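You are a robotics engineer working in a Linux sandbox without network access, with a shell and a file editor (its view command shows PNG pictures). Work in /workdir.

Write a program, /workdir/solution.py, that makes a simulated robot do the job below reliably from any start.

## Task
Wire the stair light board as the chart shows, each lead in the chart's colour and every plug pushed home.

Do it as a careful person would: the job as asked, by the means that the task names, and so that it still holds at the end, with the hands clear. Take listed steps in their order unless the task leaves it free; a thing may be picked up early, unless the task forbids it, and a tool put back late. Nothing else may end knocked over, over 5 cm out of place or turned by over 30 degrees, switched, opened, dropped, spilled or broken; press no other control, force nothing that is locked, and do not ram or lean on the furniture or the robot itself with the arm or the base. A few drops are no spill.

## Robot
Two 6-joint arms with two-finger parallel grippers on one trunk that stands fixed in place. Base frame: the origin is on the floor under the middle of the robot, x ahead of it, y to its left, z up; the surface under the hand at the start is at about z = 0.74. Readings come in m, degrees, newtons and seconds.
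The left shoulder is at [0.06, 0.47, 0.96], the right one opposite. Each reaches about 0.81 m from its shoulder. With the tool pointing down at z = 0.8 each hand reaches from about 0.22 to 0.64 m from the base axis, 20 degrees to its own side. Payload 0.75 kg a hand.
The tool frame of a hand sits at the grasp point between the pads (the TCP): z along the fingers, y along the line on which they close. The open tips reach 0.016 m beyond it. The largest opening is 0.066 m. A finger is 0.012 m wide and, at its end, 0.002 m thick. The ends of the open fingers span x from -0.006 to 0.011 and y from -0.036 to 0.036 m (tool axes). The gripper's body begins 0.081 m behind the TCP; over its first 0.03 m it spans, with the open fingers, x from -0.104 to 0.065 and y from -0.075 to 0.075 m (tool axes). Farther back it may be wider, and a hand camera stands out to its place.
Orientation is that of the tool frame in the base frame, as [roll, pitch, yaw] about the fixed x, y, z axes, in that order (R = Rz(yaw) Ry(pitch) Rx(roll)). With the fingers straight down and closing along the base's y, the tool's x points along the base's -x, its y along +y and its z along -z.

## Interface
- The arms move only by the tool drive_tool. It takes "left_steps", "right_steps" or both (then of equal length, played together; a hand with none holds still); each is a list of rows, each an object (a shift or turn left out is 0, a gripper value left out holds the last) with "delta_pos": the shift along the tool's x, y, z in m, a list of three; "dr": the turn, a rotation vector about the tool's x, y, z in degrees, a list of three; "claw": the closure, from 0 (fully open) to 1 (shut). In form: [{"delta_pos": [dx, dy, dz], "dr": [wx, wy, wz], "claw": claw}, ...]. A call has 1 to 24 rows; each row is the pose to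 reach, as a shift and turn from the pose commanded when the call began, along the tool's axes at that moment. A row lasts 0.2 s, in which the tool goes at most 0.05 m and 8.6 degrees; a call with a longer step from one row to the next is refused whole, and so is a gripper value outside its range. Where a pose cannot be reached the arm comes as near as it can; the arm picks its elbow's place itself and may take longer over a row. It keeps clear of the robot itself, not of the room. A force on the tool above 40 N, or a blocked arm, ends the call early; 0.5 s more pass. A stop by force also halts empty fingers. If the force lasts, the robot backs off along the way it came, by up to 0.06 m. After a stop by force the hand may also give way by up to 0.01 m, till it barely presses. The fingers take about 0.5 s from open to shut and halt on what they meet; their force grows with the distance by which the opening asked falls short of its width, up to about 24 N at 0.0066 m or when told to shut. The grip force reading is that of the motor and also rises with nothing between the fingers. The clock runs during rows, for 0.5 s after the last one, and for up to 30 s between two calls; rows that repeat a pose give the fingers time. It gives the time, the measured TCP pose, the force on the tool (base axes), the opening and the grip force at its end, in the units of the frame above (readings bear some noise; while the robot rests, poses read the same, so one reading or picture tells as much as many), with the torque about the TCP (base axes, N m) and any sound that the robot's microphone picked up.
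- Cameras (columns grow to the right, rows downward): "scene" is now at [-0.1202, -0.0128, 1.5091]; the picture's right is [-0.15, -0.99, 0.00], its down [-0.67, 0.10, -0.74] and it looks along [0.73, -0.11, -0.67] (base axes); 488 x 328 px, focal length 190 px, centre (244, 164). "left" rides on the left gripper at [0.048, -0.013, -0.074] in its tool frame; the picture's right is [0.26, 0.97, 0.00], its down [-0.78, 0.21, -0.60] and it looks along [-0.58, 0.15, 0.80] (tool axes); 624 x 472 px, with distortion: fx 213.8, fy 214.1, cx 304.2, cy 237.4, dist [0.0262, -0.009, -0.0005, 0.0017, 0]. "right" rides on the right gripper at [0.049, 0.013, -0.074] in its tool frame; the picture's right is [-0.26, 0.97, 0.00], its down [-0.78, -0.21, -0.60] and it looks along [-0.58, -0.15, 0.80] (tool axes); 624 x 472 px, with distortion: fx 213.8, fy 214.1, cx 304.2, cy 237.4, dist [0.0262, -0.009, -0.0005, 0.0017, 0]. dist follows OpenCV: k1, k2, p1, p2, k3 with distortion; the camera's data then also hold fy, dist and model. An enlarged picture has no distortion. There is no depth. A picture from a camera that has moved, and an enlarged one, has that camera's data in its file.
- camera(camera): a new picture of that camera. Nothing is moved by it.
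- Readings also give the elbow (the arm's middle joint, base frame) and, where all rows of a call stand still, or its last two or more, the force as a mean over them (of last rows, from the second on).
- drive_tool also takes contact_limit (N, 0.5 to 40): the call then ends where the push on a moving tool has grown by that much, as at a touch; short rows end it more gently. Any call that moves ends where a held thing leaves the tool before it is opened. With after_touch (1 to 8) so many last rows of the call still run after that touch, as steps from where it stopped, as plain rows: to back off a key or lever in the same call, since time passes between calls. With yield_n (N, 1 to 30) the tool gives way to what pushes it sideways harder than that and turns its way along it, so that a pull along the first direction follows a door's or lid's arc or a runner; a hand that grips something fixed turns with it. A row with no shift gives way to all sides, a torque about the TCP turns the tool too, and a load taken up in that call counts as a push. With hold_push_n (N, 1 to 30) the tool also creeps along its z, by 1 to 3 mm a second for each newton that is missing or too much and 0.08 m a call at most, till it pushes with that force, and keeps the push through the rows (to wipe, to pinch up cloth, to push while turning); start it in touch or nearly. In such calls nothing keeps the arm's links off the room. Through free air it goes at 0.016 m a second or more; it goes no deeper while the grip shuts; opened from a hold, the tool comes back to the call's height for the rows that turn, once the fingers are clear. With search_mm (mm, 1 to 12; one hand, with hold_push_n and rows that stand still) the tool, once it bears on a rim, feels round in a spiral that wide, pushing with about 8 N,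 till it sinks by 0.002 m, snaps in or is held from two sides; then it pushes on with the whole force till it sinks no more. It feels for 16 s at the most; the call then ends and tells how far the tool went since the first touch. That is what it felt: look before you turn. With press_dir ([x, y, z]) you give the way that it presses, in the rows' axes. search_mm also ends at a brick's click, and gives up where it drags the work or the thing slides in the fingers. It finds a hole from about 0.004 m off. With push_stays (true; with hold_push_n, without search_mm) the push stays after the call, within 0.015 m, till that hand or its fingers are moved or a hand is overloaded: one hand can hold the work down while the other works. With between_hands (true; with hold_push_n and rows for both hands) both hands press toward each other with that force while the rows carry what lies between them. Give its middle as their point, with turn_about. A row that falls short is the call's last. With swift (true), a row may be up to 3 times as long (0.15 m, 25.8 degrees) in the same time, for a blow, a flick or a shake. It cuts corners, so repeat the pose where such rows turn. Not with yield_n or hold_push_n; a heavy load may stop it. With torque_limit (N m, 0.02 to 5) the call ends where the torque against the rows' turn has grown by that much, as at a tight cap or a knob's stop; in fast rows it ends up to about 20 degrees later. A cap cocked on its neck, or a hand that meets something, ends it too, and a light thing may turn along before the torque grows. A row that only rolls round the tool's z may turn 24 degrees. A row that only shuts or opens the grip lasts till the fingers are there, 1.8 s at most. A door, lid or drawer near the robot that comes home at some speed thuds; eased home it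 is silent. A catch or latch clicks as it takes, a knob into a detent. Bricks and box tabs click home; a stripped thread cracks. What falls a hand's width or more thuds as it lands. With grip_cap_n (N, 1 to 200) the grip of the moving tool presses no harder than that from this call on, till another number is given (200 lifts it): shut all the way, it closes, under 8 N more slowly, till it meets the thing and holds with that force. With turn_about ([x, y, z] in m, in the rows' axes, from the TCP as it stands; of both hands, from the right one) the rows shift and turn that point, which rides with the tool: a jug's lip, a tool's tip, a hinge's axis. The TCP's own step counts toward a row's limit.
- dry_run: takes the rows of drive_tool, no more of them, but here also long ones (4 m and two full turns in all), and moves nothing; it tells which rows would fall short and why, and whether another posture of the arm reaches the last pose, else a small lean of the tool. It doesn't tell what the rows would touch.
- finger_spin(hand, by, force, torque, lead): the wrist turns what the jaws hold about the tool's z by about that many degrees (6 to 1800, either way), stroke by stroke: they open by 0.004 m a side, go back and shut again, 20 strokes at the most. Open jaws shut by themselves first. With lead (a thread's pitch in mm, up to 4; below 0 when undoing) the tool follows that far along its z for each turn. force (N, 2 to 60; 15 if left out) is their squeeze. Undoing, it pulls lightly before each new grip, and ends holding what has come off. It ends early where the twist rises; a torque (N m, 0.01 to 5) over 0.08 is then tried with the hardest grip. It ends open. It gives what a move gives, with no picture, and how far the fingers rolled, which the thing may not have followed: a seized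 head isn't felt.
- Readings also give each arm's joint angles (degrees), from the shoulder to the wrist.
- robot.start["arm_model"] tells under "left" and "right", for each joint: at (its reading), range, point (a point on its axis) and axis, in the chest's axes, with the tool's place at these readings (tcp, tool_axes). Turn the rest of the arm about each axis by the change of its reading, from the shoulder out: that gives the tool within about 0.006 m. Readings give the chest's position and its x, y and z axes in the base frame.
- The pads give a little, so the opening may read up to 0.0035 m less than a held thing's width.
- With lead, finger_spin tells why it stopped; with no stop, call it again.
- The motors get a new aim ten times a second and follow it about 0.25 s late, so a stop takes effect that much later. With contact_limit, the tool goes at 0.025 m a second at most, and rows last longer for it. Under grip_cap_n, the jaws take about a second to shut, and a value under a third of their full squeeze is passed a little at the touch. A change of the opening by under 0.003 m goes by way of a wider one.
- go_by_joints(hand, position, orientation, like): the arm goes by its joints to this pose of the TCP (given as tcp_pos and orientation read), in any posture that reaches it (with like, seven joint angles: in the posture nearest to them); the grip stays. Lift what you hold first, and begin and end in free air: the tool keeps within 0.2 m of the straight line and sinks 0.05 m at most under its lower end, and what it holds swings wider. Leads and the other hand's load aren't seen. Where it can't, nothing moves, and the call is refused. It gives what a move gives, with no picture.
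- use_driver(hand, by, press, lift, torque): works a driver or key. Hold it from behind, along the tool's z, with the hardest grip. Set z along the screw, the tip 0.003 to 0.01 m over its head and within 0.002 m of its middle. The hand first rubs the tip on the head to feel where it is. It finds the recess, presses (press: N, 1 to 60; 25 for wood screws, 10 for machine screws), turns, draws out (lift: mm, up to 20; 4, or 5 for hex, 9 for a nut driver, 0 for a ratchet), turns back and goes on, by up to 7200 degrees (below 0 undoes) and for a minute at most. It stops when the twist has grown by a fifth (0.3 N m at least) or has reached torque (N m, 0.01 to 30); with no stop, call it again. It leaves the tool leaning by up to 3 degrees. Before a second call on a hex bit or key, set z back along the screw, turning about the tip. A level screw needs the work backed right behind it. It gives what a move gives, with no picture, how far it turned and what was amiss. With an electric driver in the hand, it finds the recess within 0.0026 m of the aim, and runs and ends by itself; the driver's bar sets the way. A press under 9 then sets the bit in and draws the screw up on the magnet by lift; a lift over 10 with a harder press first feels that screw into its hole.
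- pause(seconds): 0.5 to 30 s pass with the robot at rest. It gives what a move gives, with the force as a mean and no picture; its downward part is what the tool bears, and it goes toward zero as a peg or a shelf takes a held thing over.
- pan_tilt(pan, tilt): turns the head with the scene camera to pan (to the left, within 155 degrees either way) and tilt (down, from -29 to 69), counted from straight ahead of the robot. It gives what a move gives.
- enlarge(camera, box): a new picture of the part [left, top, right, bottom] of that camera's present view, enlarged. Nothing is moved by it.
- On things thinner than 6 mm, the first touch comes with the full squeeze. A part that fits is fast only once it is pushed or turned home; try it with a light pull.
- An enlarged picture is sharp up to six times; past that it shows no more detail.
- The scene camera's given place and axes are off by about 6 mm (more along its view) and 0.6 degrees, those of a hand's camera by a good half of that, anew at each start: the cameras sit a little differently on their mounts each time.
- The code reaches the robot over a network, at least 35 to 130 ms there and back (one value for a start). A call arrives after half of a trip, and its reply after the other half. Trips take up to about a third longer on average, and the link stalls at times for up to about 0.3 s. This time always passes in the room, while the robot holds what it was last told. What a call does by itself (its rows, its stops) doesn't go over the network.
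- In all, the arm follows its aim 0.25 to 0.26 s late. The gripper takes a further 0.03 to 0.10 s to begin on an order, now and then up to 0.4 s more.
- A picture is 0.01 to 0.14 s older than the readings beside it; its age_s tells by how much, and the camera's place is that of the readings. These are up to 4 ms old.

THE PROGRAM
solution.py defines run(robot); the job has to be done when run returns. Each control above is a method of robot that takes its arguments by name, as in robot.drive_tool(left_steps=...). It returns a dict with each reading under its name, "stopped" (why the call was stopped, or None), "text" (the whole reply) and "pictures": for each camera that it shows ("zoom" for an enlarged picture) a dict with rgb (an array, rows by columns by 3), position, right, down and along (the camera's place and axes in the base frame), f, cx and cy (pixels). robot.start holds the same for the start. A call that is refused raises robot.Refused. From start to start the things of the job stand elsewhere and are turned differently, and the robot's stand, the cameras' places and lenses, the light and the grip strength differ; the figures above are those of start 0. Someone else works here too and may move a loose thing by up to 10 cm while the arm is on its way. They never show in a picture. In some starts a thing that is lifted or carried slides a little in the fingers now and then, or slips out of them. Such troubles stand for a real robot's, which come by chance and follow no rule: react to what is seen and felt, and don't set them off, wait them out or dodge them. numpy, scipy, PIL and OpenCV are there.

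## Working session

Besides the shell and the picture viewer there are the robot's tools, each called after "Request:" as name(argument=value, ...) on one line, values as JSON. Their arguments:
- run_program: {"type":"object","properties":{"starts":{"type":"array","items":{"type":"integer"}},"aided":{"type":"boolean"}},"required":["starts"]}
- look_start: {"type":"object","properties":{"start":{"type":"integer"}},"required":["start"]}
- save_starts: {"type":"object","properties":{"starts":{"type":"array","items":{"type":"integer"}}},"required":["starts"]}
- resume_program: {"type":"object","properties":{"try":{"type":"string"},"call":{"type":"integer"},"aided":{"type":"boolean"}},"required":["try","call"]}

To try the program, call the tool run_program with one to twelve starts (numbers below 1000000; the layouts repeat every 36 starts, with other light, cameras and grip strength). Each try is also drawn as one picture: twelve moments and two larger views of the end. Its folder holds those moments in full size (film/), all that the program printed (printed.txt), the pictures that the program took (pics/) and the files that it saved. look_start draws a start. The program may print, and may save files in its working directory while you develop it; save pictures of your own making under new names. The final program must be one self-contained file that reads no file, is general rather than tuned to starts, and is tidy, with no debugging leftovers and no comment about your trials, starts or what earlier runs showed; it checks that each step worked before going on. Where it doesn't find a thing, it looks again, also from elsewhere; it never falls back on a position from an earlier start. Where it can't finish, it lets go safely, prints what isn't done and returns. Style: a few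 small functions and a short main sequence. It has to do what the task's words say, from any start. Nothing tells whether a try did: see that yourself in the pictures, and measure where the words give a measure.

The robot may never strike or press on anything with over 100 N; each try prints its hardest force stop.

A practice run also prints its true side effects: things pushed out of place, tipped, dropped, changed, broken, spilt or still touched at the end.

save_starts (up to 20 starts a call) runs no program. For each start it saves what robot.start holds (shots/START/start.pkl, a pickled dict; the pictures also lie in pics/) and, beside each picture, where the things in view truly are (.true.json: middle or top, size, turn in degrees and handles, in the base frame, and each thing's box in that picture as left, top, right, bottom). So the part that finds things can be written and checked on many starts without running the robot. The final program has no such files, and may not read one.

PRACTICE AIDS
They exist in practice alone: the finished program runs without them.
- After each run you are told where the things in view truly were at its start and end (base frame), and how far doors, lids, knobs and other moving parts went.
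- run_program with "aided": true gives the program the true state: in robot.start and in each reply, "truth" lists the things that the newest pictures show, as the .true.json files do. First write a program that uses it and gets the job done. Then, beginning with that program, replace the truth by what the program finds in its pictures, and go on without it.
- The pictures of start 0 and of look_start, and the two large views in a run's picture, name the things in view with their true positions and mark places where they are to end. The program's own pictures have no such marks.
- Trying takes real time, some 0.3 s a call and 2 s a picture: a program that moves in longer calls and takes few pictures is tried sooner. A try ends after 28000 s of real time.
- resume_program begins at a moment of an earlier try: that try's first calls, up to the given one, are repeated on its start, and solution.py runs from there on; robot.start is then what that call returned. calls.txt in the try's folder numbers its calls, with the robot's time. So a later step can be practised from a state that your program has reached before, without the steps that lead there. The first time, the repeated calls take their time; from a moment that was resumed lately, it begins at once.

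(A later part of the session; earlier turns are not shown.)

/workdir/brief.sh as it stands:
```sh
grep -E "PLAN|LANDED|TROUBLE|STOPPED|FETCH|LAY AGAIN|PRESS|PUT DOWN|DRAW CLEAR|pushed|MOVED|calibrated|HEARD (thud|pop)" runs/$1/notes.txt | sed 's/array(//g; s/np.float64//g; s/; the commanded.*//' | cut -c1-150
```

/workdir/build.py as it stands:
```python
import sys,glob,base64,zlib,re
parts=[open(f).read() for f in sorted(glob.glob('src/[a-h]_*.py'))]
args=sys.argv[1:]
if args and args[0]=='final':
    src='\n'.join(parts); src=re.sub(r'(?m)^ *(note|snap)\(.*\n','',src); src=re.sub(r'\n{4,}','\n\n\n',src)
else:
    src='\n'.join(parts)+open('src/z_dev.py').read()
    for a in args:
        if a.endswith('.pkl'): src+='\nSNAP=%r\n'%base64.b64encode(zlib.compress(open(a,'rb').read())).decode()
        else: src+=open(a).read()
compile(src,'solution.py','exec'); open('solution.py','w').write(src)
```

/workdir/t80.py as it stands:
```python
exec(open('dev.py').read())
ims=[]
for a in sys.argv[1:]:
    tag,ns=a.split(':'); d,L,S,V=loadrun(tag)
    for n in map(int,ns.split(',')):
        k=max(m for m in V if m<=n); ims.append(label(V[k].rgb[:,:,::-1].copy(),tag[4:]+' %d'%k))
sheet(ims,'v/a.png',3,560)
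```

Request:
run_program(starts=[314,316,318,320,323,324,325,326,327,328,329,330], aided=true)

```text
start 314: the program ran to its end; ended at 882 s after 675 calls; force stops 1, the hardest at 40 N; side effects: none; picture: runs/042_start314/film.png
truly, at the start (base frame, m): red lead middle [0.494, 0.196, 0.743]; red plug middle [0.424, 0.241, 0.746], turned -108.0 degrees; red plug middle [0.411, 0.201, 0.746], turned -108.0 degrees; red lead middle [0.427, -0.286, 0.748]; red plug middle [0.343, -0.271, 0.746], turned -65.0 degrees; red plug middle [0.361, -0.309, 0.746], turned -65.0 degrees; yellow lead middle [0.419, 0.325, 0.743]; yellow plug middle [0.336, 0.328, 0.746], turned -77.0 degrees; yellow plug middle [0.345, 0.287, 0.746], turned -77.0 degrees; yellow lead middle [0.517, -0.32, 0.743]; yellow plug middle [0.451, -0.269, 0.746], turned -113.0 degrees; yellow plug middle [0.435, -0.308, 0.746], turned -113.0 degrees; red lead middle [0.567, 0.437, 0.743]; red plug middle [0.484, 0.447, 0.746], turned -82.0 degrees; red plug middle [0.49, 0.406, 0.746], turned -82.0 degrees; blue lead middle [0.462, -0.377, 0.743]
truly, at the end (base frame, m): red lead middle [0.481, 0.135, 0.862]; red plug middle [0.43, 0.137, 0.789], turned -107.0 degrees; red plug middle [0.497, 0.117, 0.789], turned -33.0 degrees; red lead middle [0.488, -0.137, 0.852]; red plug middle [0.431, -0.163, 0.788], turned -56.0 degrees; red plug middle [0.498, -0.143, 0.789], turned -22.0 degrees; yellow lead middle [0.553, -0.014, 0.841]; yellow plug middle [0.519, 0.045, 0.789], turned -136.0 degrees; yellow plug middle [0.52, -0.071, 0.789], turned -28.0 degrees; yellow lead middle [0.598, -0.017, 0.827]; yellow plug middle [0.567, -0.07, 0.789], turned -27.0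 degrees; yellow plug middle [0.567, 0.045, 0.789], turned 2.0 degrees; red lead middle [0.425, 0.046, 0.844]; red plug middle [0.387, 0.082, 0.789], turned -130.0 degrees; red plug middle [0.387, 0.009, 0.789], turned 1.0 degrees; blue lead middle [0.422, -0.058, 0.844]
yellow lead: the plug in upstairs 1 did not go home
All the leads are plugged home.
1 troubles 675 calls 1948 s

start 316: the program ran to its end; ended at 852 s after 641 calls; force stops 0; side effects: none; picture: runs/042_start316/film.png
truly, at the start (base frame, m): red lead middle [0.592, 0.292, 0.743]; red plug middle [0.508, 0.301, 0.746], turned -82.0 degrees; red plug middle [0.515, 0.26, 0.746], turned -82.0 degrees; red lead middle [0.472, -0.292, 0.743]; red plug middle [0.393, -0.263, 0.746], turned -96.0 degrees; red plug middle [0.389, -0.305, 0.746], turned -96.0 degrees; yellow lead middle [0.493, 0.293, 0.743]; yellow plug middle [0.412, 0.316, 0.746], turned -91.0 degrees; yellow plug middle [0.412, 0.274, 0.746], turned -91.0 degrees; yellow lead middle [0.558, -0.233, 0.743]; yellow plug middle [0.48, -0.203, 0.746], turned -96.0 degrees; yellow plug middle [0.476, -0.245, 0.746], turned -96.0 degrees; red lead middle [0.446, 0.386, 0.743]; red plug middle [0.363, 0.397, 0.746], turned -83.0 degrees; red plug middle [0.368, 0.356, 0.746], turned -83.0 degrees; wiring board middle [0.48, 0.036, 0.767], turned -87.0 degrees
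truly, at the end (base frame, m): red lead middle [0.457, 0.167, 0.858]; red plug middle [0.496, 0.167, 0.789], turned -117.0 degrees; red plug middle [0.428, 0.183, 0.789], turned 10.0 degrees; red lead middle [0.481, -0.112, 0.861]; red plug middle [0.508, -0.093, 0.789], turned -156.0 degrees; red plug middle [0.442, -0.116, 0.788], turned -54.0 degrees; yellow lead middle [0.556, 0.039, 0.846]; yellow plug middle [0.521, 0.096, 0.789], turned -132.0 degrees; yellow plug middle [0.527, -0.02, 0.789], turned -12.0 degrees; yellow lead middle [0.605, 0.043, 0.843]; yellow plug middle [0.569, 0.098, 0.789], turned -132.0 degrees; yellow plug middle [0.575, -0.018, 0.789], turned -26.0 degrees; red lead middle [0.414, 0.092, 0.853]; red plug middle [0.391, 0.054, 0.789], turned -115.0 degrees; red plug middle [0.388, 0.127, 0.789], turned -37.0 degrees; blue lead middle [0.43, -0.025, 0.848]
All the leads are plugged home.
0 troubles 641 calls 2015 s

start 318: the program ran to its end; ended at 1104 s after 794 calls; force stops 0; side effects: none; picture: runs/042_start318/film.png
truly, at the start (base frame, m): red lead middle [0.576, 0.153, 0.743]; red plug middle [0.522, 0.191, 0.746], turned -120.0 degrees; red plug middle [0.5, 0.155, 0.746], turned -121.0 degrees; red lead middle [0.375, -0.35, 0.748]; red plug middle [0.291, -0.347, 0.746], turned -74.0 degrees; red plug middle [0.303, -0.388, 0.746], turned -74.0 degrees; yellow lead middle [0.47, 0.228, 0.743]; yellow plug middle [0.387, 0.222, 0.746], turned -71.0 degrees; yellow plug middle [0.401, 0.182, 0.746], turned -71.0 degrees; yellow lead middle [0.468, -0.382, 0.743]; yellow plug middle [0.4, -0.334, 0.746], turned -111.0 degrees; yellow plug middle [0.385, -0.373, 0.746], turned -111.0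 degrees; red lead middle [0.563, 0.328, 0.743]; red plug middle [0.49, 0.37, 0.746], turned -106.0 degrees; blue lead middle [0.496, -0.481, 0.743]; blue plug middle [0.413, -0.492, 0.746], turned -68.0 degrees
truly, at the end (base frame, m): red lead middle [0.435, -0.213, 0.846]; red plug middle [0.386, -0.212, 0.788], turned 141.0 degrees; red plug middle [0.454, -0.195, 0.789], turned -63.0 degrees; red lead middle [0.373, -0.002, 0.85]; red plug middle [0.352, -0.038, 0.789], turned -97.0 degrees; red plug middle [0.355, 0.035, 0.789], turned -55.0 degrees; yellow lead middle [0.565, -0.068, 0.835]; yellow plug middle [0.533, -0.011, 0.789], turned -141.0 degrees; yellow plug middle [0.528, -0.126, 0.789], turned -9.0 degrees; yellow lead middle [0.514, -0.064, 0.846]; yellow plug middle [0.485, -0.008, 0.789], turned -98.0 degrees; yellow plug middle [0.48, -0.124, 0.789], turned -41.0 degrees; red lead middle [0.445, 0.082, 0.865]; red plug middle [0.4, 0.088, 0.789], turned -130.0 degrees; red plug middle [0.466, 0.064, 0.789], turned -27.0 degrees; blue lead middle [0.381, -0.099, 0.835]
All the leads are plugged home.
0 troubles 794 calls 2410 s

start 320: the program ran to its end; ended at 916 s after 642 calls; force stops 0; side effects: none; picture: runs/042_start320/film.png
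truly, at the start (base frame, m): red lead middle [0.4, 0.318, 0.743]; red plug middle [0.321, 0.291, 0.746], turned -57.0 degrees; red plug middle [0.344, 0.256, 0.746], turned -57.0 degrees; red lead middle [0.579, -0.243, 0.743]; red plug middle [0.496, -0.257, 0.746], turned -65.0 degrees; red plug middle [0.514, -0.296, 0.746], turned -66.0 degrees; yellow lead middle [0.536, 0.403, 0.743]; yellow plug middle [0.453, 0.395, 0.746], turned -70.0 degrees; yellow plug middle [0.467, 0.356, 0.746], turned -70.0 degrees; yellow lead middle [0.374, -0.268, 0.744]; yellow plug middle [0.307, -0.219, 0.746], turned -111.0 degrees; yellow plug middle [0.29, -0.258, 0.746], turned -111.0 degrees; red lead middle [0.405, 0.41, 0.743]; red plug middle [0.324, 0.413, 0.746], turned -82.0 degrees; red plug middle [0.329, 0.371, 0.746], turned -82.0 degrees; blue lead middle [0.371, -0.296, 0.744]
truly, at the end (base frame, m): red lead middle [0.376, 0.138, 0.855]; red plug middle [0.398, 0.154, 0.789], turned -125.0 degrees; red plug middle [0.331, 0.173, 0.789], turned -161.0 degrees; red lead middle [0.373, -0.094, 0.86]; red plug middle [0.331, -0.127, 0.789], turned -35.0 degrees; red plug middle [0.398, -0.107, 0.788], turned -53.0 degrees; yellow lead middle [0.455, 0.023, 0.838]; yellow plug middle [0.42, 0.082, 0.788], turned -142.0 degrees; yellow plug middle [0.42, -0.034, 0.789], turned -3.0 degrees; yellow lead middle [0.504, 0.023, 0.836]; yellow plug middle [0.468, 0.082, 0.789], turned -172.0 degrees; yellow plug middle [0.468, -0.034, 0.789], turned -49.0 degrees; red lead middle [0.293, 0.046, 0.825]; red plug middle [0.288, 0.045, 0.789], turned 177.0 degrees; red plug middle [0.288, 0.118, 0.789], turned -125.0 degrees; blue lead middle [0.254, -0.032,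 0.837]
blue lead: the blue plug is not where it was seen
blue lead: the blue plug is not where it was seen
blue lead: the blue plug is not where it was seen
red lead: the fingers did not get round the plug
All the leads are plugged home.
4 troubles 642 calls 2004 s

start 323: the program ran to its end; ended at 803 s after 615 calls; force stops 0; side effects: none; picture: runs/042_start323/film.png
truly, at the start (base frame, m): red lead middle [0.57, 0.178, 0.743]; red plug middle [0.508, 0.207, 0.746], turned -90.0 degrees; red plug middle [0.508, 0.165, 0.746], turned -90.0 degrees; red lead middle [0.425, -0.365, 0.743]; red plug middle [0.345, -0.341, 0.746], turned -92.0 degrees; red plug middle [0.343, -0.382, 0.746], turned -92.0 degrees; yellow lead middle [0.431, 0.15, 0.743]; yellow plug middle [0.362, 0.196, 0.746], turned -109.0 degrees; yellow plug middle [0.348, 0.157, 0.746], turned -109.0 degrees; yellow lead middle [0.545, -0.3, 0.743]; yellow plug middle [0.465, -0.278, 0.746], turned -91.0 degrees; yellow plug middle [0.464, -0.32, 0.746], turned -91.0 degrees; red lead middle [0.461, 0.322, 0.743]; red plug middle [0.378, 0.337, 0.746], turned -86.0 degrees; red plug middle [0.382, 0.295, 0.746], turned -86.0 degrees; blue lead middle [0.423, -0.489, 0.743]
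truly, at the end (base frame, m): red lead middle [0.399, 0.06, 0.851]; red plug middle [0.432, 0.063, 0.788], turned -127.0 degrees; red plug middle [0.364, 0.079, 0.788], turned -167.0 degrees; red lead middle [0.426, -0.22, 0.865]; red plug middle [0.448, -0.197, 0.789], turned -178.0 degrees; red plug middle [0.382, -0.22, 0.789], turned -75.0 degrees; yellow lead middle [0.544, -0.061, 0.837]; yellow plug middle [0.507, -0.005, 0.789], turned -151.0 degrees; yellow plug middle [0.513, -0.121, 0.789], turned -31.0 degrees; yellow lead middle [0.497, -0.064, 0.839]; yellow plug middle [0.459, -0.008, 0.789], turned -163.0 degrees; yellow plug middle [0.465, -0.123, 0.789], turned -41.0 degrees; red lead middle [0.3, -0.017, 0.836]; red plug middle [0.325, 0.022, 0.789], turned -163.0 degrees; red plug middle [0.329, -0.051, 0.788], turned 55.0 degrees; blue lead middle [0.354, -0.128, 0.854]
red lead: the fingers did not get round the plug
All the leads are plugged home.
1 troubles 615 calls 1827 s

start 324: the program ran to its end; ended at 799 s after 593 calls; force stops 0; side effects: none; picture: runs/042_start324/film.png
truly, at the start (base frame, m): red lead middle [0.623, 0.182, 0.743]; red plug middle [0.541, 0.198, 0.746], turned -87.0 degrees; red plug middle [0.543, 0.156, 0.746], turned -87.0 degrees; red lead middle [0.519, -0.347, 0.743]; red plug middle [0.435, -0.339, 0.746], turned -80.0 degrees; red plug middle [0.442, -0.381, 0.746], turned -80.0 degrees; yellow lead middle [0.695, 0.272, 0.743]; yellow plug middle [0.612, 0.268, 0.746], turned -72.0 degrees; yellow plug middle [0.625, 0.228, 0.746], turned -72.0 degrees; yellow lead middle [0.651, -0.272, 0.743]; yellow plug middle [0.574, -0.303, 0.746], turned -53.0 degrees;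 yellow plug middle [0.599, -0.337, 0.746], turned -53.0 degrees; red lead middle [0.604, 0.344, 0.743]; red plug middle [0.52, 0.351, 0.746], turned -109.0 degrees; blue lead middle [0.511, -0.44, 0.743]; blue plug middle [0.431, -0.414, 0.746], turned -93.0 degrees
truly, at the end (base frame, m): red lead middle [0.479, 0.083, 0.848]; red plug middle [0.444, 0.076, 0.789], turned -129.0 degrees; red plug middle [0.513, 0.061, 0.788], turned -6.0 degrees; red lead middle [0.495, -0.204, 0.859]; red plug middle [0.468, -0.223, 0.789], turned 164.0 degrees; red plug middle [0.533, -0.198, 0.789], turned -84.0 degrees; yellow lead middle [0.579, -0.065, 0.84]; yellow plug middle [0.541, -0.009, 0.789], turned -155.0 degrees; yellow plug middle [0.55, -0.125, 0.789], turned -10.0 degrees; yellow lead middle [0.617, -0.06, 0.838]; yellow plug middle [0.598, -0.121, 0.789], turned -50.0 degrees; yellow plug middle [0.589, -0.005, 0.789], turned 2.0 degrees; red lead middle [0.447, -0.03, 0.832]; red plug middle [0.406, 0.017, 0.789], turned 175.0 degrees; red plug middle [0.412, -0.055, 0.789], turned -121.0 degrees; blue lead middle [0.452, -0.13, 0.85]
All the leads are plugged home.
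0 troubles 593 calls 1723 s

start 325: the program ran to its end; ended at 806 s after 592 calls; force stops 0; side effects: none; picture: runs/042_start325/film.png
truly, at the start (base frame, m): red lead middle [0.521, 0.319, 0.743]; red plug middle [0.442, 0.348, 0.746], turned -95.0 degrees; red plug middle [0.438, 0.306, 0.746], turned -95.0 degrees; red lead middle [0.433, -0.257, 0.743]; red plug middle [0.37, -0.203, 0.746], turned -116.0 degrees; red plug middle [0.351, -0.24, 0.746], turned -116.0 degrees; yellow lead middle [0.628, 0.423, 0.743]; yellow plug middle [0.545, 0.412, 0.746], turned -68.0 degrees; yellow plug middle [0.561, 0.373, 0.746], turned -68.0 degrees; yellow lead middle [0.597, -0.166, 0.743]; yellow plug middle [0.517, -0.142, 0.746], turned -92.0 degrees; yellow plug middle [0.516, -0.184, 0.746], turned -92.0 degrees; red lead middle [0.59, 0.493, 0.743]; red plug middle [0.529, 0.551, 0.746], turned -119.0 degrees; red plug middle [0.509, 0.514, 0.746], turned -119.0 degrees; blue lead middle [0.591, -0.327, 0.743]
truly, at the end (base frame, m): red lead middle [0.395, 0.151, 0.85]; red plug middle [0.362, 0.191, 0.789], turned -122.0 degrees; red plug middle [0.361, 0.118, 0.789], turned -84.0 degrees; red lead middle [0.442, -0.056, 0.863]; red plug middle [0.469, -0.036, 0.789], turned -167.0 degrees; red plug middle [0.401, -0.055, 0.789], turned -64.0 degrees; yellow lead middle [0.519, 0.093, 0.853]; yellow plug middle [0.493, 0.152, 0.789], turned -117.0 degrees; yellow plug middle [0.492, 0.036, 0.789], turned -79.0 degrees; yellow lead middle [0.573, 0.093, 0.844]; yellow plug middle [0.541, 0.151, 0.789], turned -163.0 degrees; yellow plug middle [0.54, 0.035, 0.789], turned -40.0 degrees; red lead middle [0.449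, 0.241, 0.867]; red plug middle [0.406, 0.245, 0.789], turned -98.0 degrees; red plug middle [0.472, 0.225, 0.789], turned -14.0 degrees; blue lead middle [0.397, 0.05, 0.831]
All the leads are plugged home.
0 troubles 592 calls 1818 s

start 326: the program ran to its end; ended at 857 s after 631 calls; force stops 0; side effects: none; picture: runs/042_start326/film.png
truly, at the start (base frame, m): red lead middle [0.56, 0.325, 0.743]; red plug middle [0.496, 0.351, 0.746], turned -89.0 degrees; red plug middle [0.497, 0.309, 0.746], turned -89.0 degrees; red lead middle [0.4, -0.249, 0.743]; red plug middle [0.337, -0.194, 0.746], turned -117.0 degrees; red plug middle [0.319, -0.231, 0.746], turned -117.0 degrees; yellow lead middle [0.485, 0.43, 0.743]; yellow plug middle [0.402, 0.432, 0.746], turned -77.0 degrees; yellow plug middle [0.411, 0.391, 0.746], turned -77.0 degrees; yellow lead middle [0.487, -0.17, 0.743]; yellow plug middle [0.407, -0.149, 0.746], turned -90.0 degrees; yellow plug middle [0.407, -0.191, 0.746], turned -90.0 degrees; red lead middle [0.392, 0.426, 0.743]; red plug middle [0.309, 0.411, 0.746], turned -65.0 degrees; red plug middle [0.327, 0.373, 0.746], turned -65.0 degrees; blue lead middle [0.4, -0.321, 0.743]
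truly, at the end (base frame, m): red lead middle [0.407, -0.082, 0.84]; red plug middle [0.419, -0.059, 0.789], turned -107.0 degrees; red plug middle [0.351, -0.075, 0.789], turned -47.0 degrees; red lead middle [0.405, 0.196, 0.865]; red plug middle [0.437, 0.201, 0.789], turned 165.0 degrees; red plug middle [0.371, 0.225, 0.789], turned -136.0 degrees; yellow lead middle [0.482, 0.068, 0.845]; yellow plug middle [0.454, 0.127, 0.789], turned -132.0 degrees; yellow plug middle [0.446, 0.012, 0.789], turned -67.0 degrees; yellow lead middle [0.532, 0.063, 0.837]; yellow plug middle [0.502, 0.124, 0.789], turned -152.0 degrees; yellow plug middle [0.494, 0.008, 0.789], turned -38.0 degrees; red lead middle [0.348, 0.129, 0.848]; red plug middle [0.319, 0.1, 0.789], turned -141.0 degrees; red plug middle [0.324, 0.173, 0.789], turned -62.0 degrees; blue lead middle [0.324, 0.028, 0.863]
All the leads are plugged home.
0 troubles 631 calls 1855 s

start 327: the program ran to its end; ended at 769 s after 585 calls; force stops 0; side effects: none; picture: runs/042_start327/film.png
truly, at the start (base frame, m): red lead middle [0.482, 0.205, 0.743]; red plug middle [0.399, 0.198, 0.746], turned -71.0 degrees; red plug middle [0.412, 0.159, 0.746], turned -71.0 degrees; red lead middle [0.57, -0.389, 0.743]; yellow lead middle [0.636, 0.244, 0.743]; yellow plug middle [0.556, 0.252, 0.746], turned -79.0 degrees; yellow plug middle [0.558, 0.211, 0.746], turned -80.0 degrees; yellow lead middle [0.675, -0.297, 0.743]; yellow plug middle [0.592, -0.289, 0.746], turned -80.0 degrees; yellow plug middle [0.599, -0.33, 0.746], turned -80.0 degrees; red lead middle [0.479, 0.313, 0.743]; red plug middle [0.396, 0.323, 0.746], turned -82.0 degrees; red plug middle [0.402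, 0.281, 0.746], turned -82.0 degrees; blue lead middle [0.461, -0.456, 0.743]; blue plug middle [0.388, -0.415, 0.746], turned -105.0 degrees; blue plug middle [0.377, -0.455, 0.746], turned -105.0 degrees
truly, at the end (base frame, m): red lead middle [0.471, 0.089, 0.836]; red plug middle [0.438, 0.079, 0.789], turned -130.0 degrees; red plug middle [0.506, 0.063, 0.788], turned -24.0 degrees; red lead middle [0.481, -0.2, 0.858]; red plug middle [0.456, -0.221, 0.789], turned 162.0 degrees; red plug middle [0.521, -0.197, 0.789], turned -67.0 degrees; yellow lead middle [0.616, -0.06, 0.843]; yellow plug middle [0.58, -0.005, 0.789], turned -137.0 degrees; yellow plug middle [0.587, -0.121, 0.789], turned -19.0 degrees; yellow lead middle [0.56, -0.062, 0.855]; yellow plug middle [0.532, -0.008, 0.789], turned -105.0 degrees; yellow plug middle [0.539, -0.124, 0.789], turned -49.0 degrees; red lead middle [0.417, -0.011, 0.859]; red plug middle [0.402, -0.052, 0.789], turned -121.0 degrees; red plug middle [0.398, 0.021, 0.789], turned -25.0 degrees; blue lead middle [0.44, -0.125, 0.849]
All the leads are plugged home.
0 troubles 585 calls 1803 s

start 328: the program ran to its end; ended at 742 s after 568 calls; force stops 0; side effects: none; picture: runs/042_start328/film.png
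truly, at the start (base frame, m): red lead middle [0.505, 0.204, 0.743]; red plug middle [0.428, 0.238, 0.746], turned -99.0 degrees; red plug middle [0.422, 0.196, 0.746], turned -99.0 degrees; red lead middle [0.561, -0.351, 0.743]; red plug middle [0.485, -0.318, 0.746], turned -99.0 degrees; red plug middle [0.478, -0.359, 0.746], turned -99.0 degrees; yellow lead middle [0.6, 0.317, 0.743]; yellow plug middle [0.517, 0.31, 0.746], turned -70.0 degrees; yellow plug middle [0.531, 0.27, 0.746], turned -70.0 degrees; yellow lead middle [0.473, -0.283, 0.743]; yellow plug middle [0.389, -0.286, 0.746], turned -73.0 degrees; yellow plug middle [0.401, -0.326, 0.746], turned -73.0 degrees; red lead middle [0.418, 0.39, 0.743]; red plug middle [0.345, 0.432, 0.746], turned -105.0 degrees; red plug middle [0.334, 0.391, 0.746], turned -105.0 degrees; blue lead middle [0.362, -0.353, 0.743]
truly, at the end (base frame, m): red lead middle [0.437, 0.12, 0.848]; red plug middle [0.403, 0.119, 0.789], turned -130.0 degrees; red plug middle [0.47, 0.099, 0.789], turned -18.0 degrees; red lead middle [0.449, -0.182, 0.864]; red plug middle [0.47, -0.161, 0.789], turned -151.0 degrees; red plug middle [0.403, -0.181, 0.789], turned -74.0 degrees; yellow lead middle [0.574, -0.031, 0.837]; yellow plug middle [0.54, 0.027, 0.789], turned -157.0 degrees; yellow plug middle [0.54, -0.089, 0.789], turned -41.0 degrees; yellow lead middle [0.526, -0.032, 0.842]; yellow plug middle [0.492, 0.027, 0.789], turned -178.0 degrees; yellow plug middle [0.492, -0.089, 0.789], turned -57.0 degrees; red lead middle [0.335, 0.024, 0.811]; red plug middle [0.36, -0.009, 0.788], turned -57.0 degrees; red plug middle [0.36, 0.064, 0.789], turned -155.0 degrees; blue lead middle [0.398, -0.092, 0.843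]
All the leads are plugged home.
0 troubles 568 calls 1802 s

start 329: the program ran to its end; ended at 913 s after 680 calls; force stops 1, the hardest at 40 N; side effects: none; picture: runs/042_start329/film.png
truly, at the start (base frame, m): red lead middle [0.49, 0.25, 0.744]; red plug middle [0.407, 0.252, 0.746], turned -75.0 degrees; red plug middle [0.416, 0.21, 0.746], turned -78.0 degrees; red lead middle [0.522, -0.323, 0.743]; yellow lead middle [0.447, 0.294, 0.743]; yellow plug middle [0.38, 0.344, 0.746], turned -112.0 degrees; yellow plug middle [0.364, 0.305, 0.746], turned -112.0 degrees; yellow lead middle [0.589, -0.262, 0.743]; yellow plug middle [0.515, -0.248, 0.746], turned -83.0 degrees; yellow plug middle [0.52, -0.289, 0.746], turned -83.0 degrees; red lead middle [0.664, 0.443, 0.743]; red plug middle [0.581, 0.437, 0.746], turned -71.0 degrees; red plug middle [0.594, 0.397, 0.746], turned -71.0 degrees; blue lead middle [0.64, -0.369, 0.743]; wiring board middle [0.426, -0.015, 0.767], turned -84.0 degrees
truly, at the end (base frame, m): red lead middle [0.314, 0.025, 0.851]; red plug middle [0.329, 0.07, 0.789], turned -170.0 degrees; red plug middle [0.337, -0.002, 0.789], turned 90.0 degrees; red lead middle [0.441, -0.164, 0.865]; red plug middle [0.462, -0.142, 0.788], turned -143.0 degrees; red plug middle [0.397, -0.169, 0.788], turned -72.0 degrees; yellow lead middle [0.548, -0.003, 0.849]; yellow plug middle [0.512, 0.052, 0.789], turned -124.0 degrees; yellow plug middle [0.524, -0.063, 0.789], turned -21.0 degrees; yellow lead middle [0.467, 0.005, 0.849]; yellow plug middle [0.476, -0.068, 0.789], turned -52.0 degrees; yellow plug middle [0.464, 0.047, 0.789], turned 0.0 degrees; red lead middle [0.411, 0.131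, 0.865]; red plug middle [0.366, 0.129, 0.788], turned -114.0 degrees; red plug middle [0.435, 0.117, 0.788], turned -26.0 degrees; blue lead middle [0.347, -0.088, 0.863]
All the leads are plugged home.
0 troubles 680 calls 2029 s

start 330: the program ran to its end; ended at 828 s after 594 calls; force stops 0; side effects: none; picture: runs/042_start330/film.png
truly, at the start (base frame, m): red lead middle [0.453, 0.177, 0.743]; red plug middle [0.387, 0.224, 0.746], turned -118.0 degrees; red plug middle [0.368, 0.187, 0.746], turned -118.0 degrees; red lead middle [0.461, -0.352, 0.743]; red plug middle [0.385, -0.316, 0.746], turned -101.0 degrees; red plug middle [0.377, -0.357, 0.746], turned -101.0 degrees; yellow lead middle [0.531, 0.29, 0.743]; yellow plug middle [0.457, 0.328, 0.746], turned -102.0 degrees; yellow plug middle [0.448, 0.287, 0.746], turned -102.0 degrees; yellow lead middle [0.38, -0.285, 0.743]; yellow plug middle [0.302, -0.261, 0.746], turned -95.0 degrees; yellow plug middle [0.298, -0.303, 0.746], turned -95.0 degrees; red lead middle [0.558, 0.443, 0.743]; blue lead middle [0.554, -0.483, 0.743]; blue plug middle [0.503, -0.416, 0.746], turned -128.0 degrees; blue plug middle [0.477, -0.449, 0.746], turned -128.0 degrees
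truly, at the end (base frame, m): red lead middle [0.381, 0.079, 0.851]; red plug middle [0.399, 0.097, 0.789], turned -145.0 degrees; red plug middle [0.332, 0.116, 0.788], turned -127.0 degrees; red lead middle [0.358, -0.16, 0.854]; red plug middle [0.335, -0.183, 0.789], turned -179.0 degrees; red plug middle [0.402, -0.163, 0.789], turned -58.0 degrees; yellow lead middle [0.504, -0.032, 0.842]; yellow plug middle [0.47, 0.026, 0.789], turned -144.0 degrees; yellow plug middle [0.471, -0.09, 0.789], turned -23.0 degrees; yellow lead middle [0.457, -0.031, 0.836]; yellow plug middle [0.422, 0.025, 0.789], turned -179.0 degrees; yellow plug middle [0.423, -0.091, 0.789], turned -45.0 degrees; red lead middle [0.269, 0.03, 0.819]; red plug middle [0.289, 0.061, 0.789], turned -174.0 degrees; red plug middle [0.29, -0.012, 0.789], turned 37.0 degrees; blue lead middle [0.296, -0.09, 0.861]
red lead: the fingers did not get round the plug
All the leads are plugged home.
1 troubles 594 calls 1775 s
```

```bash
cd /workdir; cp -r src old/src_042; python3 build.py final; python3 lint.py; cp solution.py old/final_042.py; cat odd.sh; for s in 314 318 320 323 326 329 330 316; do echo == $s; grep -E "TROUBLE|PRESS|LAY|FETCH|MOVED|PUT|STOPPED|HEARD [^s]|DRAW" runs/042_start$s/notes.txt | sed 's/np.float64//g; s/array//g' | cut -c1-140; done; du -sh runs; df -h . | tail -1
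```

```text
unused ['run', '__init__', '__init__', '__init__', '__init__']
undefined set()
1844 lines
for s in "$@"; do echo "== $s"; sh brief.sh $s | grep -vE "pushed True 1[2-6]|calibrated" | awk '{ if ($2=="PLAN" && $3+0<9 && $3!="NONE") next; if ($2=="LANDED" && $3!="None") next; print}' | cut -c1-135; done
== 314
[94] PRESS 0.2 right [ 0.575 -0.08   0.792] th40 g90 (0.2)
[116] TROUBLE the plug in upstairs 1 did not go home
[124] LAY AGAIN 5.3 right [ 0.575 -0.08   0.792] th40 g90 (0.2) -> upstairs 1 b40 sw15 (5.2) L[ 20. -17.]
[143] HEARD pop
[144] STOPPED stopped in row 1 (right hand): the force on the tool passed its limit at 40 N (the readings are from after the stop); the comm
[222] PRESS 11.6 left [0.576 0.036 0.792] th45 g90 (11.6)
[506] DRAW CLEAR
== 318
[485] FETCH 12.4 left [0.533 0.186 0.746] th110 g0 (12.4)
[494] DRAW CLEAR
[495] PUT DOWN 26.1 left [0.45  0.378 0.746] th110 g0 (0.5)
[508] FETCH 0.1 left [0.455 0.377 0.746] th90 g0 (0.1)
[515] PUT DOWN 25.5 left [0.368 0.409 0.746] th90 g0 (0.0)
[528] FETCH 0.0 left [0.371 0.408 0.746] th90 g0 (0.0)
[534] PUT DOWN 25.9 left [0.3   0.468 0.746] th90 g0 (0.1)
[547] FETCH 0.0 left [0.434 0.366 0.746] th90 g0 (0.0)
[558] PUT DOWN 25.3 left [0.417 0.277 0.746] th90 g0 (0.0)
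[571] FETCH 0.0 left [0.347 0.441 0.746] th90 g0 (0.0)
[577] PUT DOWN 25.7 left [0.3   0.521 0.746] th90 g0 (0.1)
[590] FETCH 0.0 left [0.374 0.399 0.746] th90 g0 (0.0)
[598] PUT DOWN 25.4 left [0.302 0.339 0.746] th90 g0 (0.1)
[611] FETCH 0.1 left [0.306 0.341 0.746] th90 g0 (0.1)
[620] PUT DOWN 26.1 left [0.292 0.248 0.746] th90 g0 (0.0)
[633] FETCH 0.0 left [0.292 0.253 0.746] th90 g0 (0.0)
[640] PUT DOWN 26.2 left [0.311 0.161 0.746] th90 g0 (0.1)
[653] FETCH 0.0 left [0.306 0.168 0.746] th90 g0 (0.0)
[662] PUT DOWN 7.8 left [0.286 0.054 0.746] th90 g0 (2.1)
== 320
[137] TROUBLE the blue plug is not where it was seen
[151] TROUBLE the blue plug is not where it was seen
[168] TROUBLE the blue plug is not where it was seen
[588] TROUBLE the fingers did not get round the plug
== 323
[58] DRAW CLEAR
[484] FETCH 0.4 left [0.51  0.215 0.746] th110 g0 (0.4)
[490] PUT DOWN 2.0 left [0.394 0.214 0.746] th110 g0 (0.3)
[511] TROUBLE the fingers did not get round the plug
== 326
[390] FETCH 0.0 right [ 0.322 -0.237  0.746] th90 g0 (0.0)
[397] PUT DOWN 17.5 right [ 0.348 -0.096  0.784] th90 g0 (0.9)
[507] FETCH 0.3 left [0.504 0.348 0.746] th110 g0 (0.3)
[517] PUT DOWN 6.9 left [0.413 0.343 0.746] th110 g0 (0.5)
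== 329
[180] PRESS 0.2 right [ 0.474 -0.069  0.788] th35 g90 (0.2)
[203] LAY AGAIN 1.7 right [ 0.474 -0.069  0.788] th35 g90 (0.2) -> upstairs 2 b35 sw0 (1.6) L[-47.  -3.]
[223] STOPPED stopped in row 1 (right hand): the force on the tool passed its limit at 40 N (the readings are from after the stop); the comm
[223] HEARD pop
[437] PRESS 0.2 right [ 0.339 -0.047  0.788] th50 g90 (0.2)
== 330
[486] DRAW CLEAR
[534] TROUBLE the fingers did not get round the plug
== 316
[312] PRESS 0.2 left [ 0.398 -0.063  0.791] th35 g90 (0.2)
6.3G	runs
/dev/vda        252G  7.9G   74G  10% /
```

```bash
cd /workdir; for s in 318 326; do grep -E "PLAN|FETCH|LANDED" runs/042_start$s/notes.txt | sed 's/np.float64//g; s/array//g' | cut -c1-140; done; python3 t80.py 042_start318:225,310,483,590,673,794 042_start326:388,408,631
```

```text
[51] PLAN 2.6 left [0.399 0.221 0.746] th70 g0 (0.4) -> downstairs 1 b50 sw-15 (1.8) L[21.  8.]
[96] LANDED (([26.2, 18.9,  6. ]), (111.7), (-90.0))
[96] PLAN 2.1 right [ 0.461 -0.094  0.781] th90 g0 (0.3) -> upstairs 1 b55 sw0 (0.4)
[141] PLAN 2.7 right [ 0.386 -0.373  0.746] th70 g0 (0.3) -> upstairs 2 b55 sw0 (2.1) L[-38. -19.]
[183] LANDED (([-55.6, -15. ,   6. ]), (128.2), (-104.0))
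[183] PLAN 3.9 right [ 0.432 -0.01   0.781] th90 g8 (0.7) -> downstairs 2 b55 sw-30 (1.3)
[226] PLAN 6.3 right [ 0.391 -0.111  0.781] th80 g0 (0.1) -> fuse IN b55 sw-15 (5.4) L[  1. -25.]
[273] LANDED (([-35.7, -15.5,   6. ]), (93.8), (16.0))
[273] PLAN 2.3 right [ 0.43  -0.03   0.781] th90 g8 (0.6) -> supply L b55 sw0 (0.4)
[317] PLAN 4.4 right [ 0.419 -0.492  0.746] th70 g0 (0.4) -> supply N b50 sw0 (3.6) L[91.  4.]
[359] LANDED (([85.1, 27.8,  6. ]), (132.0), (9.0))
[359] PLAN 12.3 right [ 0.467 -0.153  0.781] th100 g8 (9.4) -> lamp N b55 sw0 (0.6)
[402] PLAN 4.8 left [0.503 0.366 0.746] th70 g0 (0.6) -> fuse OUT b50 sw15 (3.8) L[-264.  -31.]
[445] LANDED (([-246.4,  -12.8,  -29.4]), (105.8), (-145.0))
[445] PLAN 4.7 left [0.445 0.18  0.746] th100 g0 (0.1) -> downstairs COM b55 sw-30 (1.4)
[485] PLAN NONE
[485] FETCH 12.4 left [0.533 0.186 0.746] th110 g0 (12.4)
[508] PLAN NONE
[508] FETCH 0.1 left [0.455 0.377 0.746] th90 g0 (0.1)
[528] PLAN NONE
[528] FETCH 0.0 left [0.371 0.408 0.746] th90 g0 (0.0)
[547] PLAN NONE
[547] FETCH 0.0 left [0.434 0.366 0.746] th90 g0 (0.0)
[571] PLAN NONE
[571] FETCH 0.0 left [0.347 0.441 0.746] th90 g0 (0.0)
[590] PLAN NONE
[590] FETCH 0.0 left [0.374 0.399 0.746] th90 g0 (0.0)
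[611] PLAN NONE
[611] FETCH 0.1 left [0.306 0.341 0.746] th90 g0 (0.1)
[633] PLAN NONE
[633] FETCH 0.0 left [0.292 0.253 0.746] th90 g0 (0.0)
[653] PLAN NONE
[653] FETCH 0.0 left [0.306 0.168 0.746] th90 g0 (0.0)
[675] PLAN 8.4 right [0.281 0.058 0.746] th90 g0 (3.5) -> upstairs COM b50 sw0 (3.1) L[242.  48.]
[749] LANDED (([218.3,  69.1, -29.4]), (104.3), (-19.0))
[749] PLAN 3.2 right [ 0.5   -0.289  0.746] th100 g0 (0.1) -> lamp L b55 sw0 (0.9)
[51] PLAN 2.3 right [ 0.411 -0.195  0.746] th70 g0 (0.5) -> upstairs 1 b50 sw15 (1.4) L[-37.  27.]
[93] LANDED (([-46.1,  14. ,   6. ]), (130.2), (-102.0))
[93] PLAN 1.4 left [0.423 0.114 0.784] th80 g0 (0.2) -> downstairs 1 b55 sw0 (0.4)
[135] PLAN 2.4 left [0.41  0.431 0.746] th70 g0 (0.4) -> downstairs 2 b55 sw0 (1.7) L[46. -6.]
[178] LANDED (([100.2,  38.7,   6. ]), (158.4), (-37.0))
[178] PLAN 7.0 left [ 0.437 -0.034  0.784] th80 g16 (4.8) -> upstairs 2 b55 sw15 (0.6)
[224] PLAN 2.1 right [ 0.32  -0.336  0.746] th70 g0 (0.3) -> lamp N b50 sw15 (1.3) L[ -9. -38.]
[270] LANDED (([ 0.7, 39.4,  6. ]), (158.6), (90.0))
[270] PLAN 1.2 left [0.445 0.065 0.784] th70 g0 (0.4) -> supply N b50 sw-15 (0.4)
[313] PLAN 4.4 left [0.317 0.411 0.746] th70 g0 (0.3) -> supply L b45 sw0 (3.3) L[-102.   -6.]
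[350] LANDED (([-97.6, -12. ,   6. ]), (107.4), (158.0))
[350] PLAN 2.5 left [0.4   0.167 0.784] th90 g0 (0.1) -> fuse IN b50 sw-15 (0.7)
[390] PLAN 32.1 left [0.504 0.348 0.746] th110 g0 (0.3) -> fuse OUT b55 sw15 (3.4) L[-254.    5.]
[390] FETCH 0.0 right [ 0.322 -0.237  0.746] th90 g0 (0.0)
[411] PLAN 17.4 left [ 0.346 -0.1    0.784] th100 g16 (11.3) -> fuse OUT b55 sw15 (3.8) L[-264.  -33.]
[467] LANDED (([-257.8,    4.9,  -32.4]), (123.1), (-140.0))
[467] PLAN 4.9 left [0.429 0.326 0.746] th80 g8 (1.3) -> downstairs COM b55 sw-45 (2.1)
[507] PLAN 41.8 left [0.504 0.348 0.746] th110 g0 (0.3) -> lamp L b55 sw60 (13.1) L[264. -57.]
[507] FETCH 0.3 left [0.504 0.348 0.746] th110 g0 (0.3)
[530] PLAN 13.9 left [0.415 0.343 0.746] th70 g0 (2.1) -> upstairs COM b30 sw30 (10.0) L[234. -28.]
[578] LANDED (([216.6,  11.3, -32.4]), (93.1), (-55.0))
[578] PLAN 4.9 right [ 0.401 -0.148  0.746] th90 g16 (2.6) -> lamp L b55 sw0 (0.9)
```

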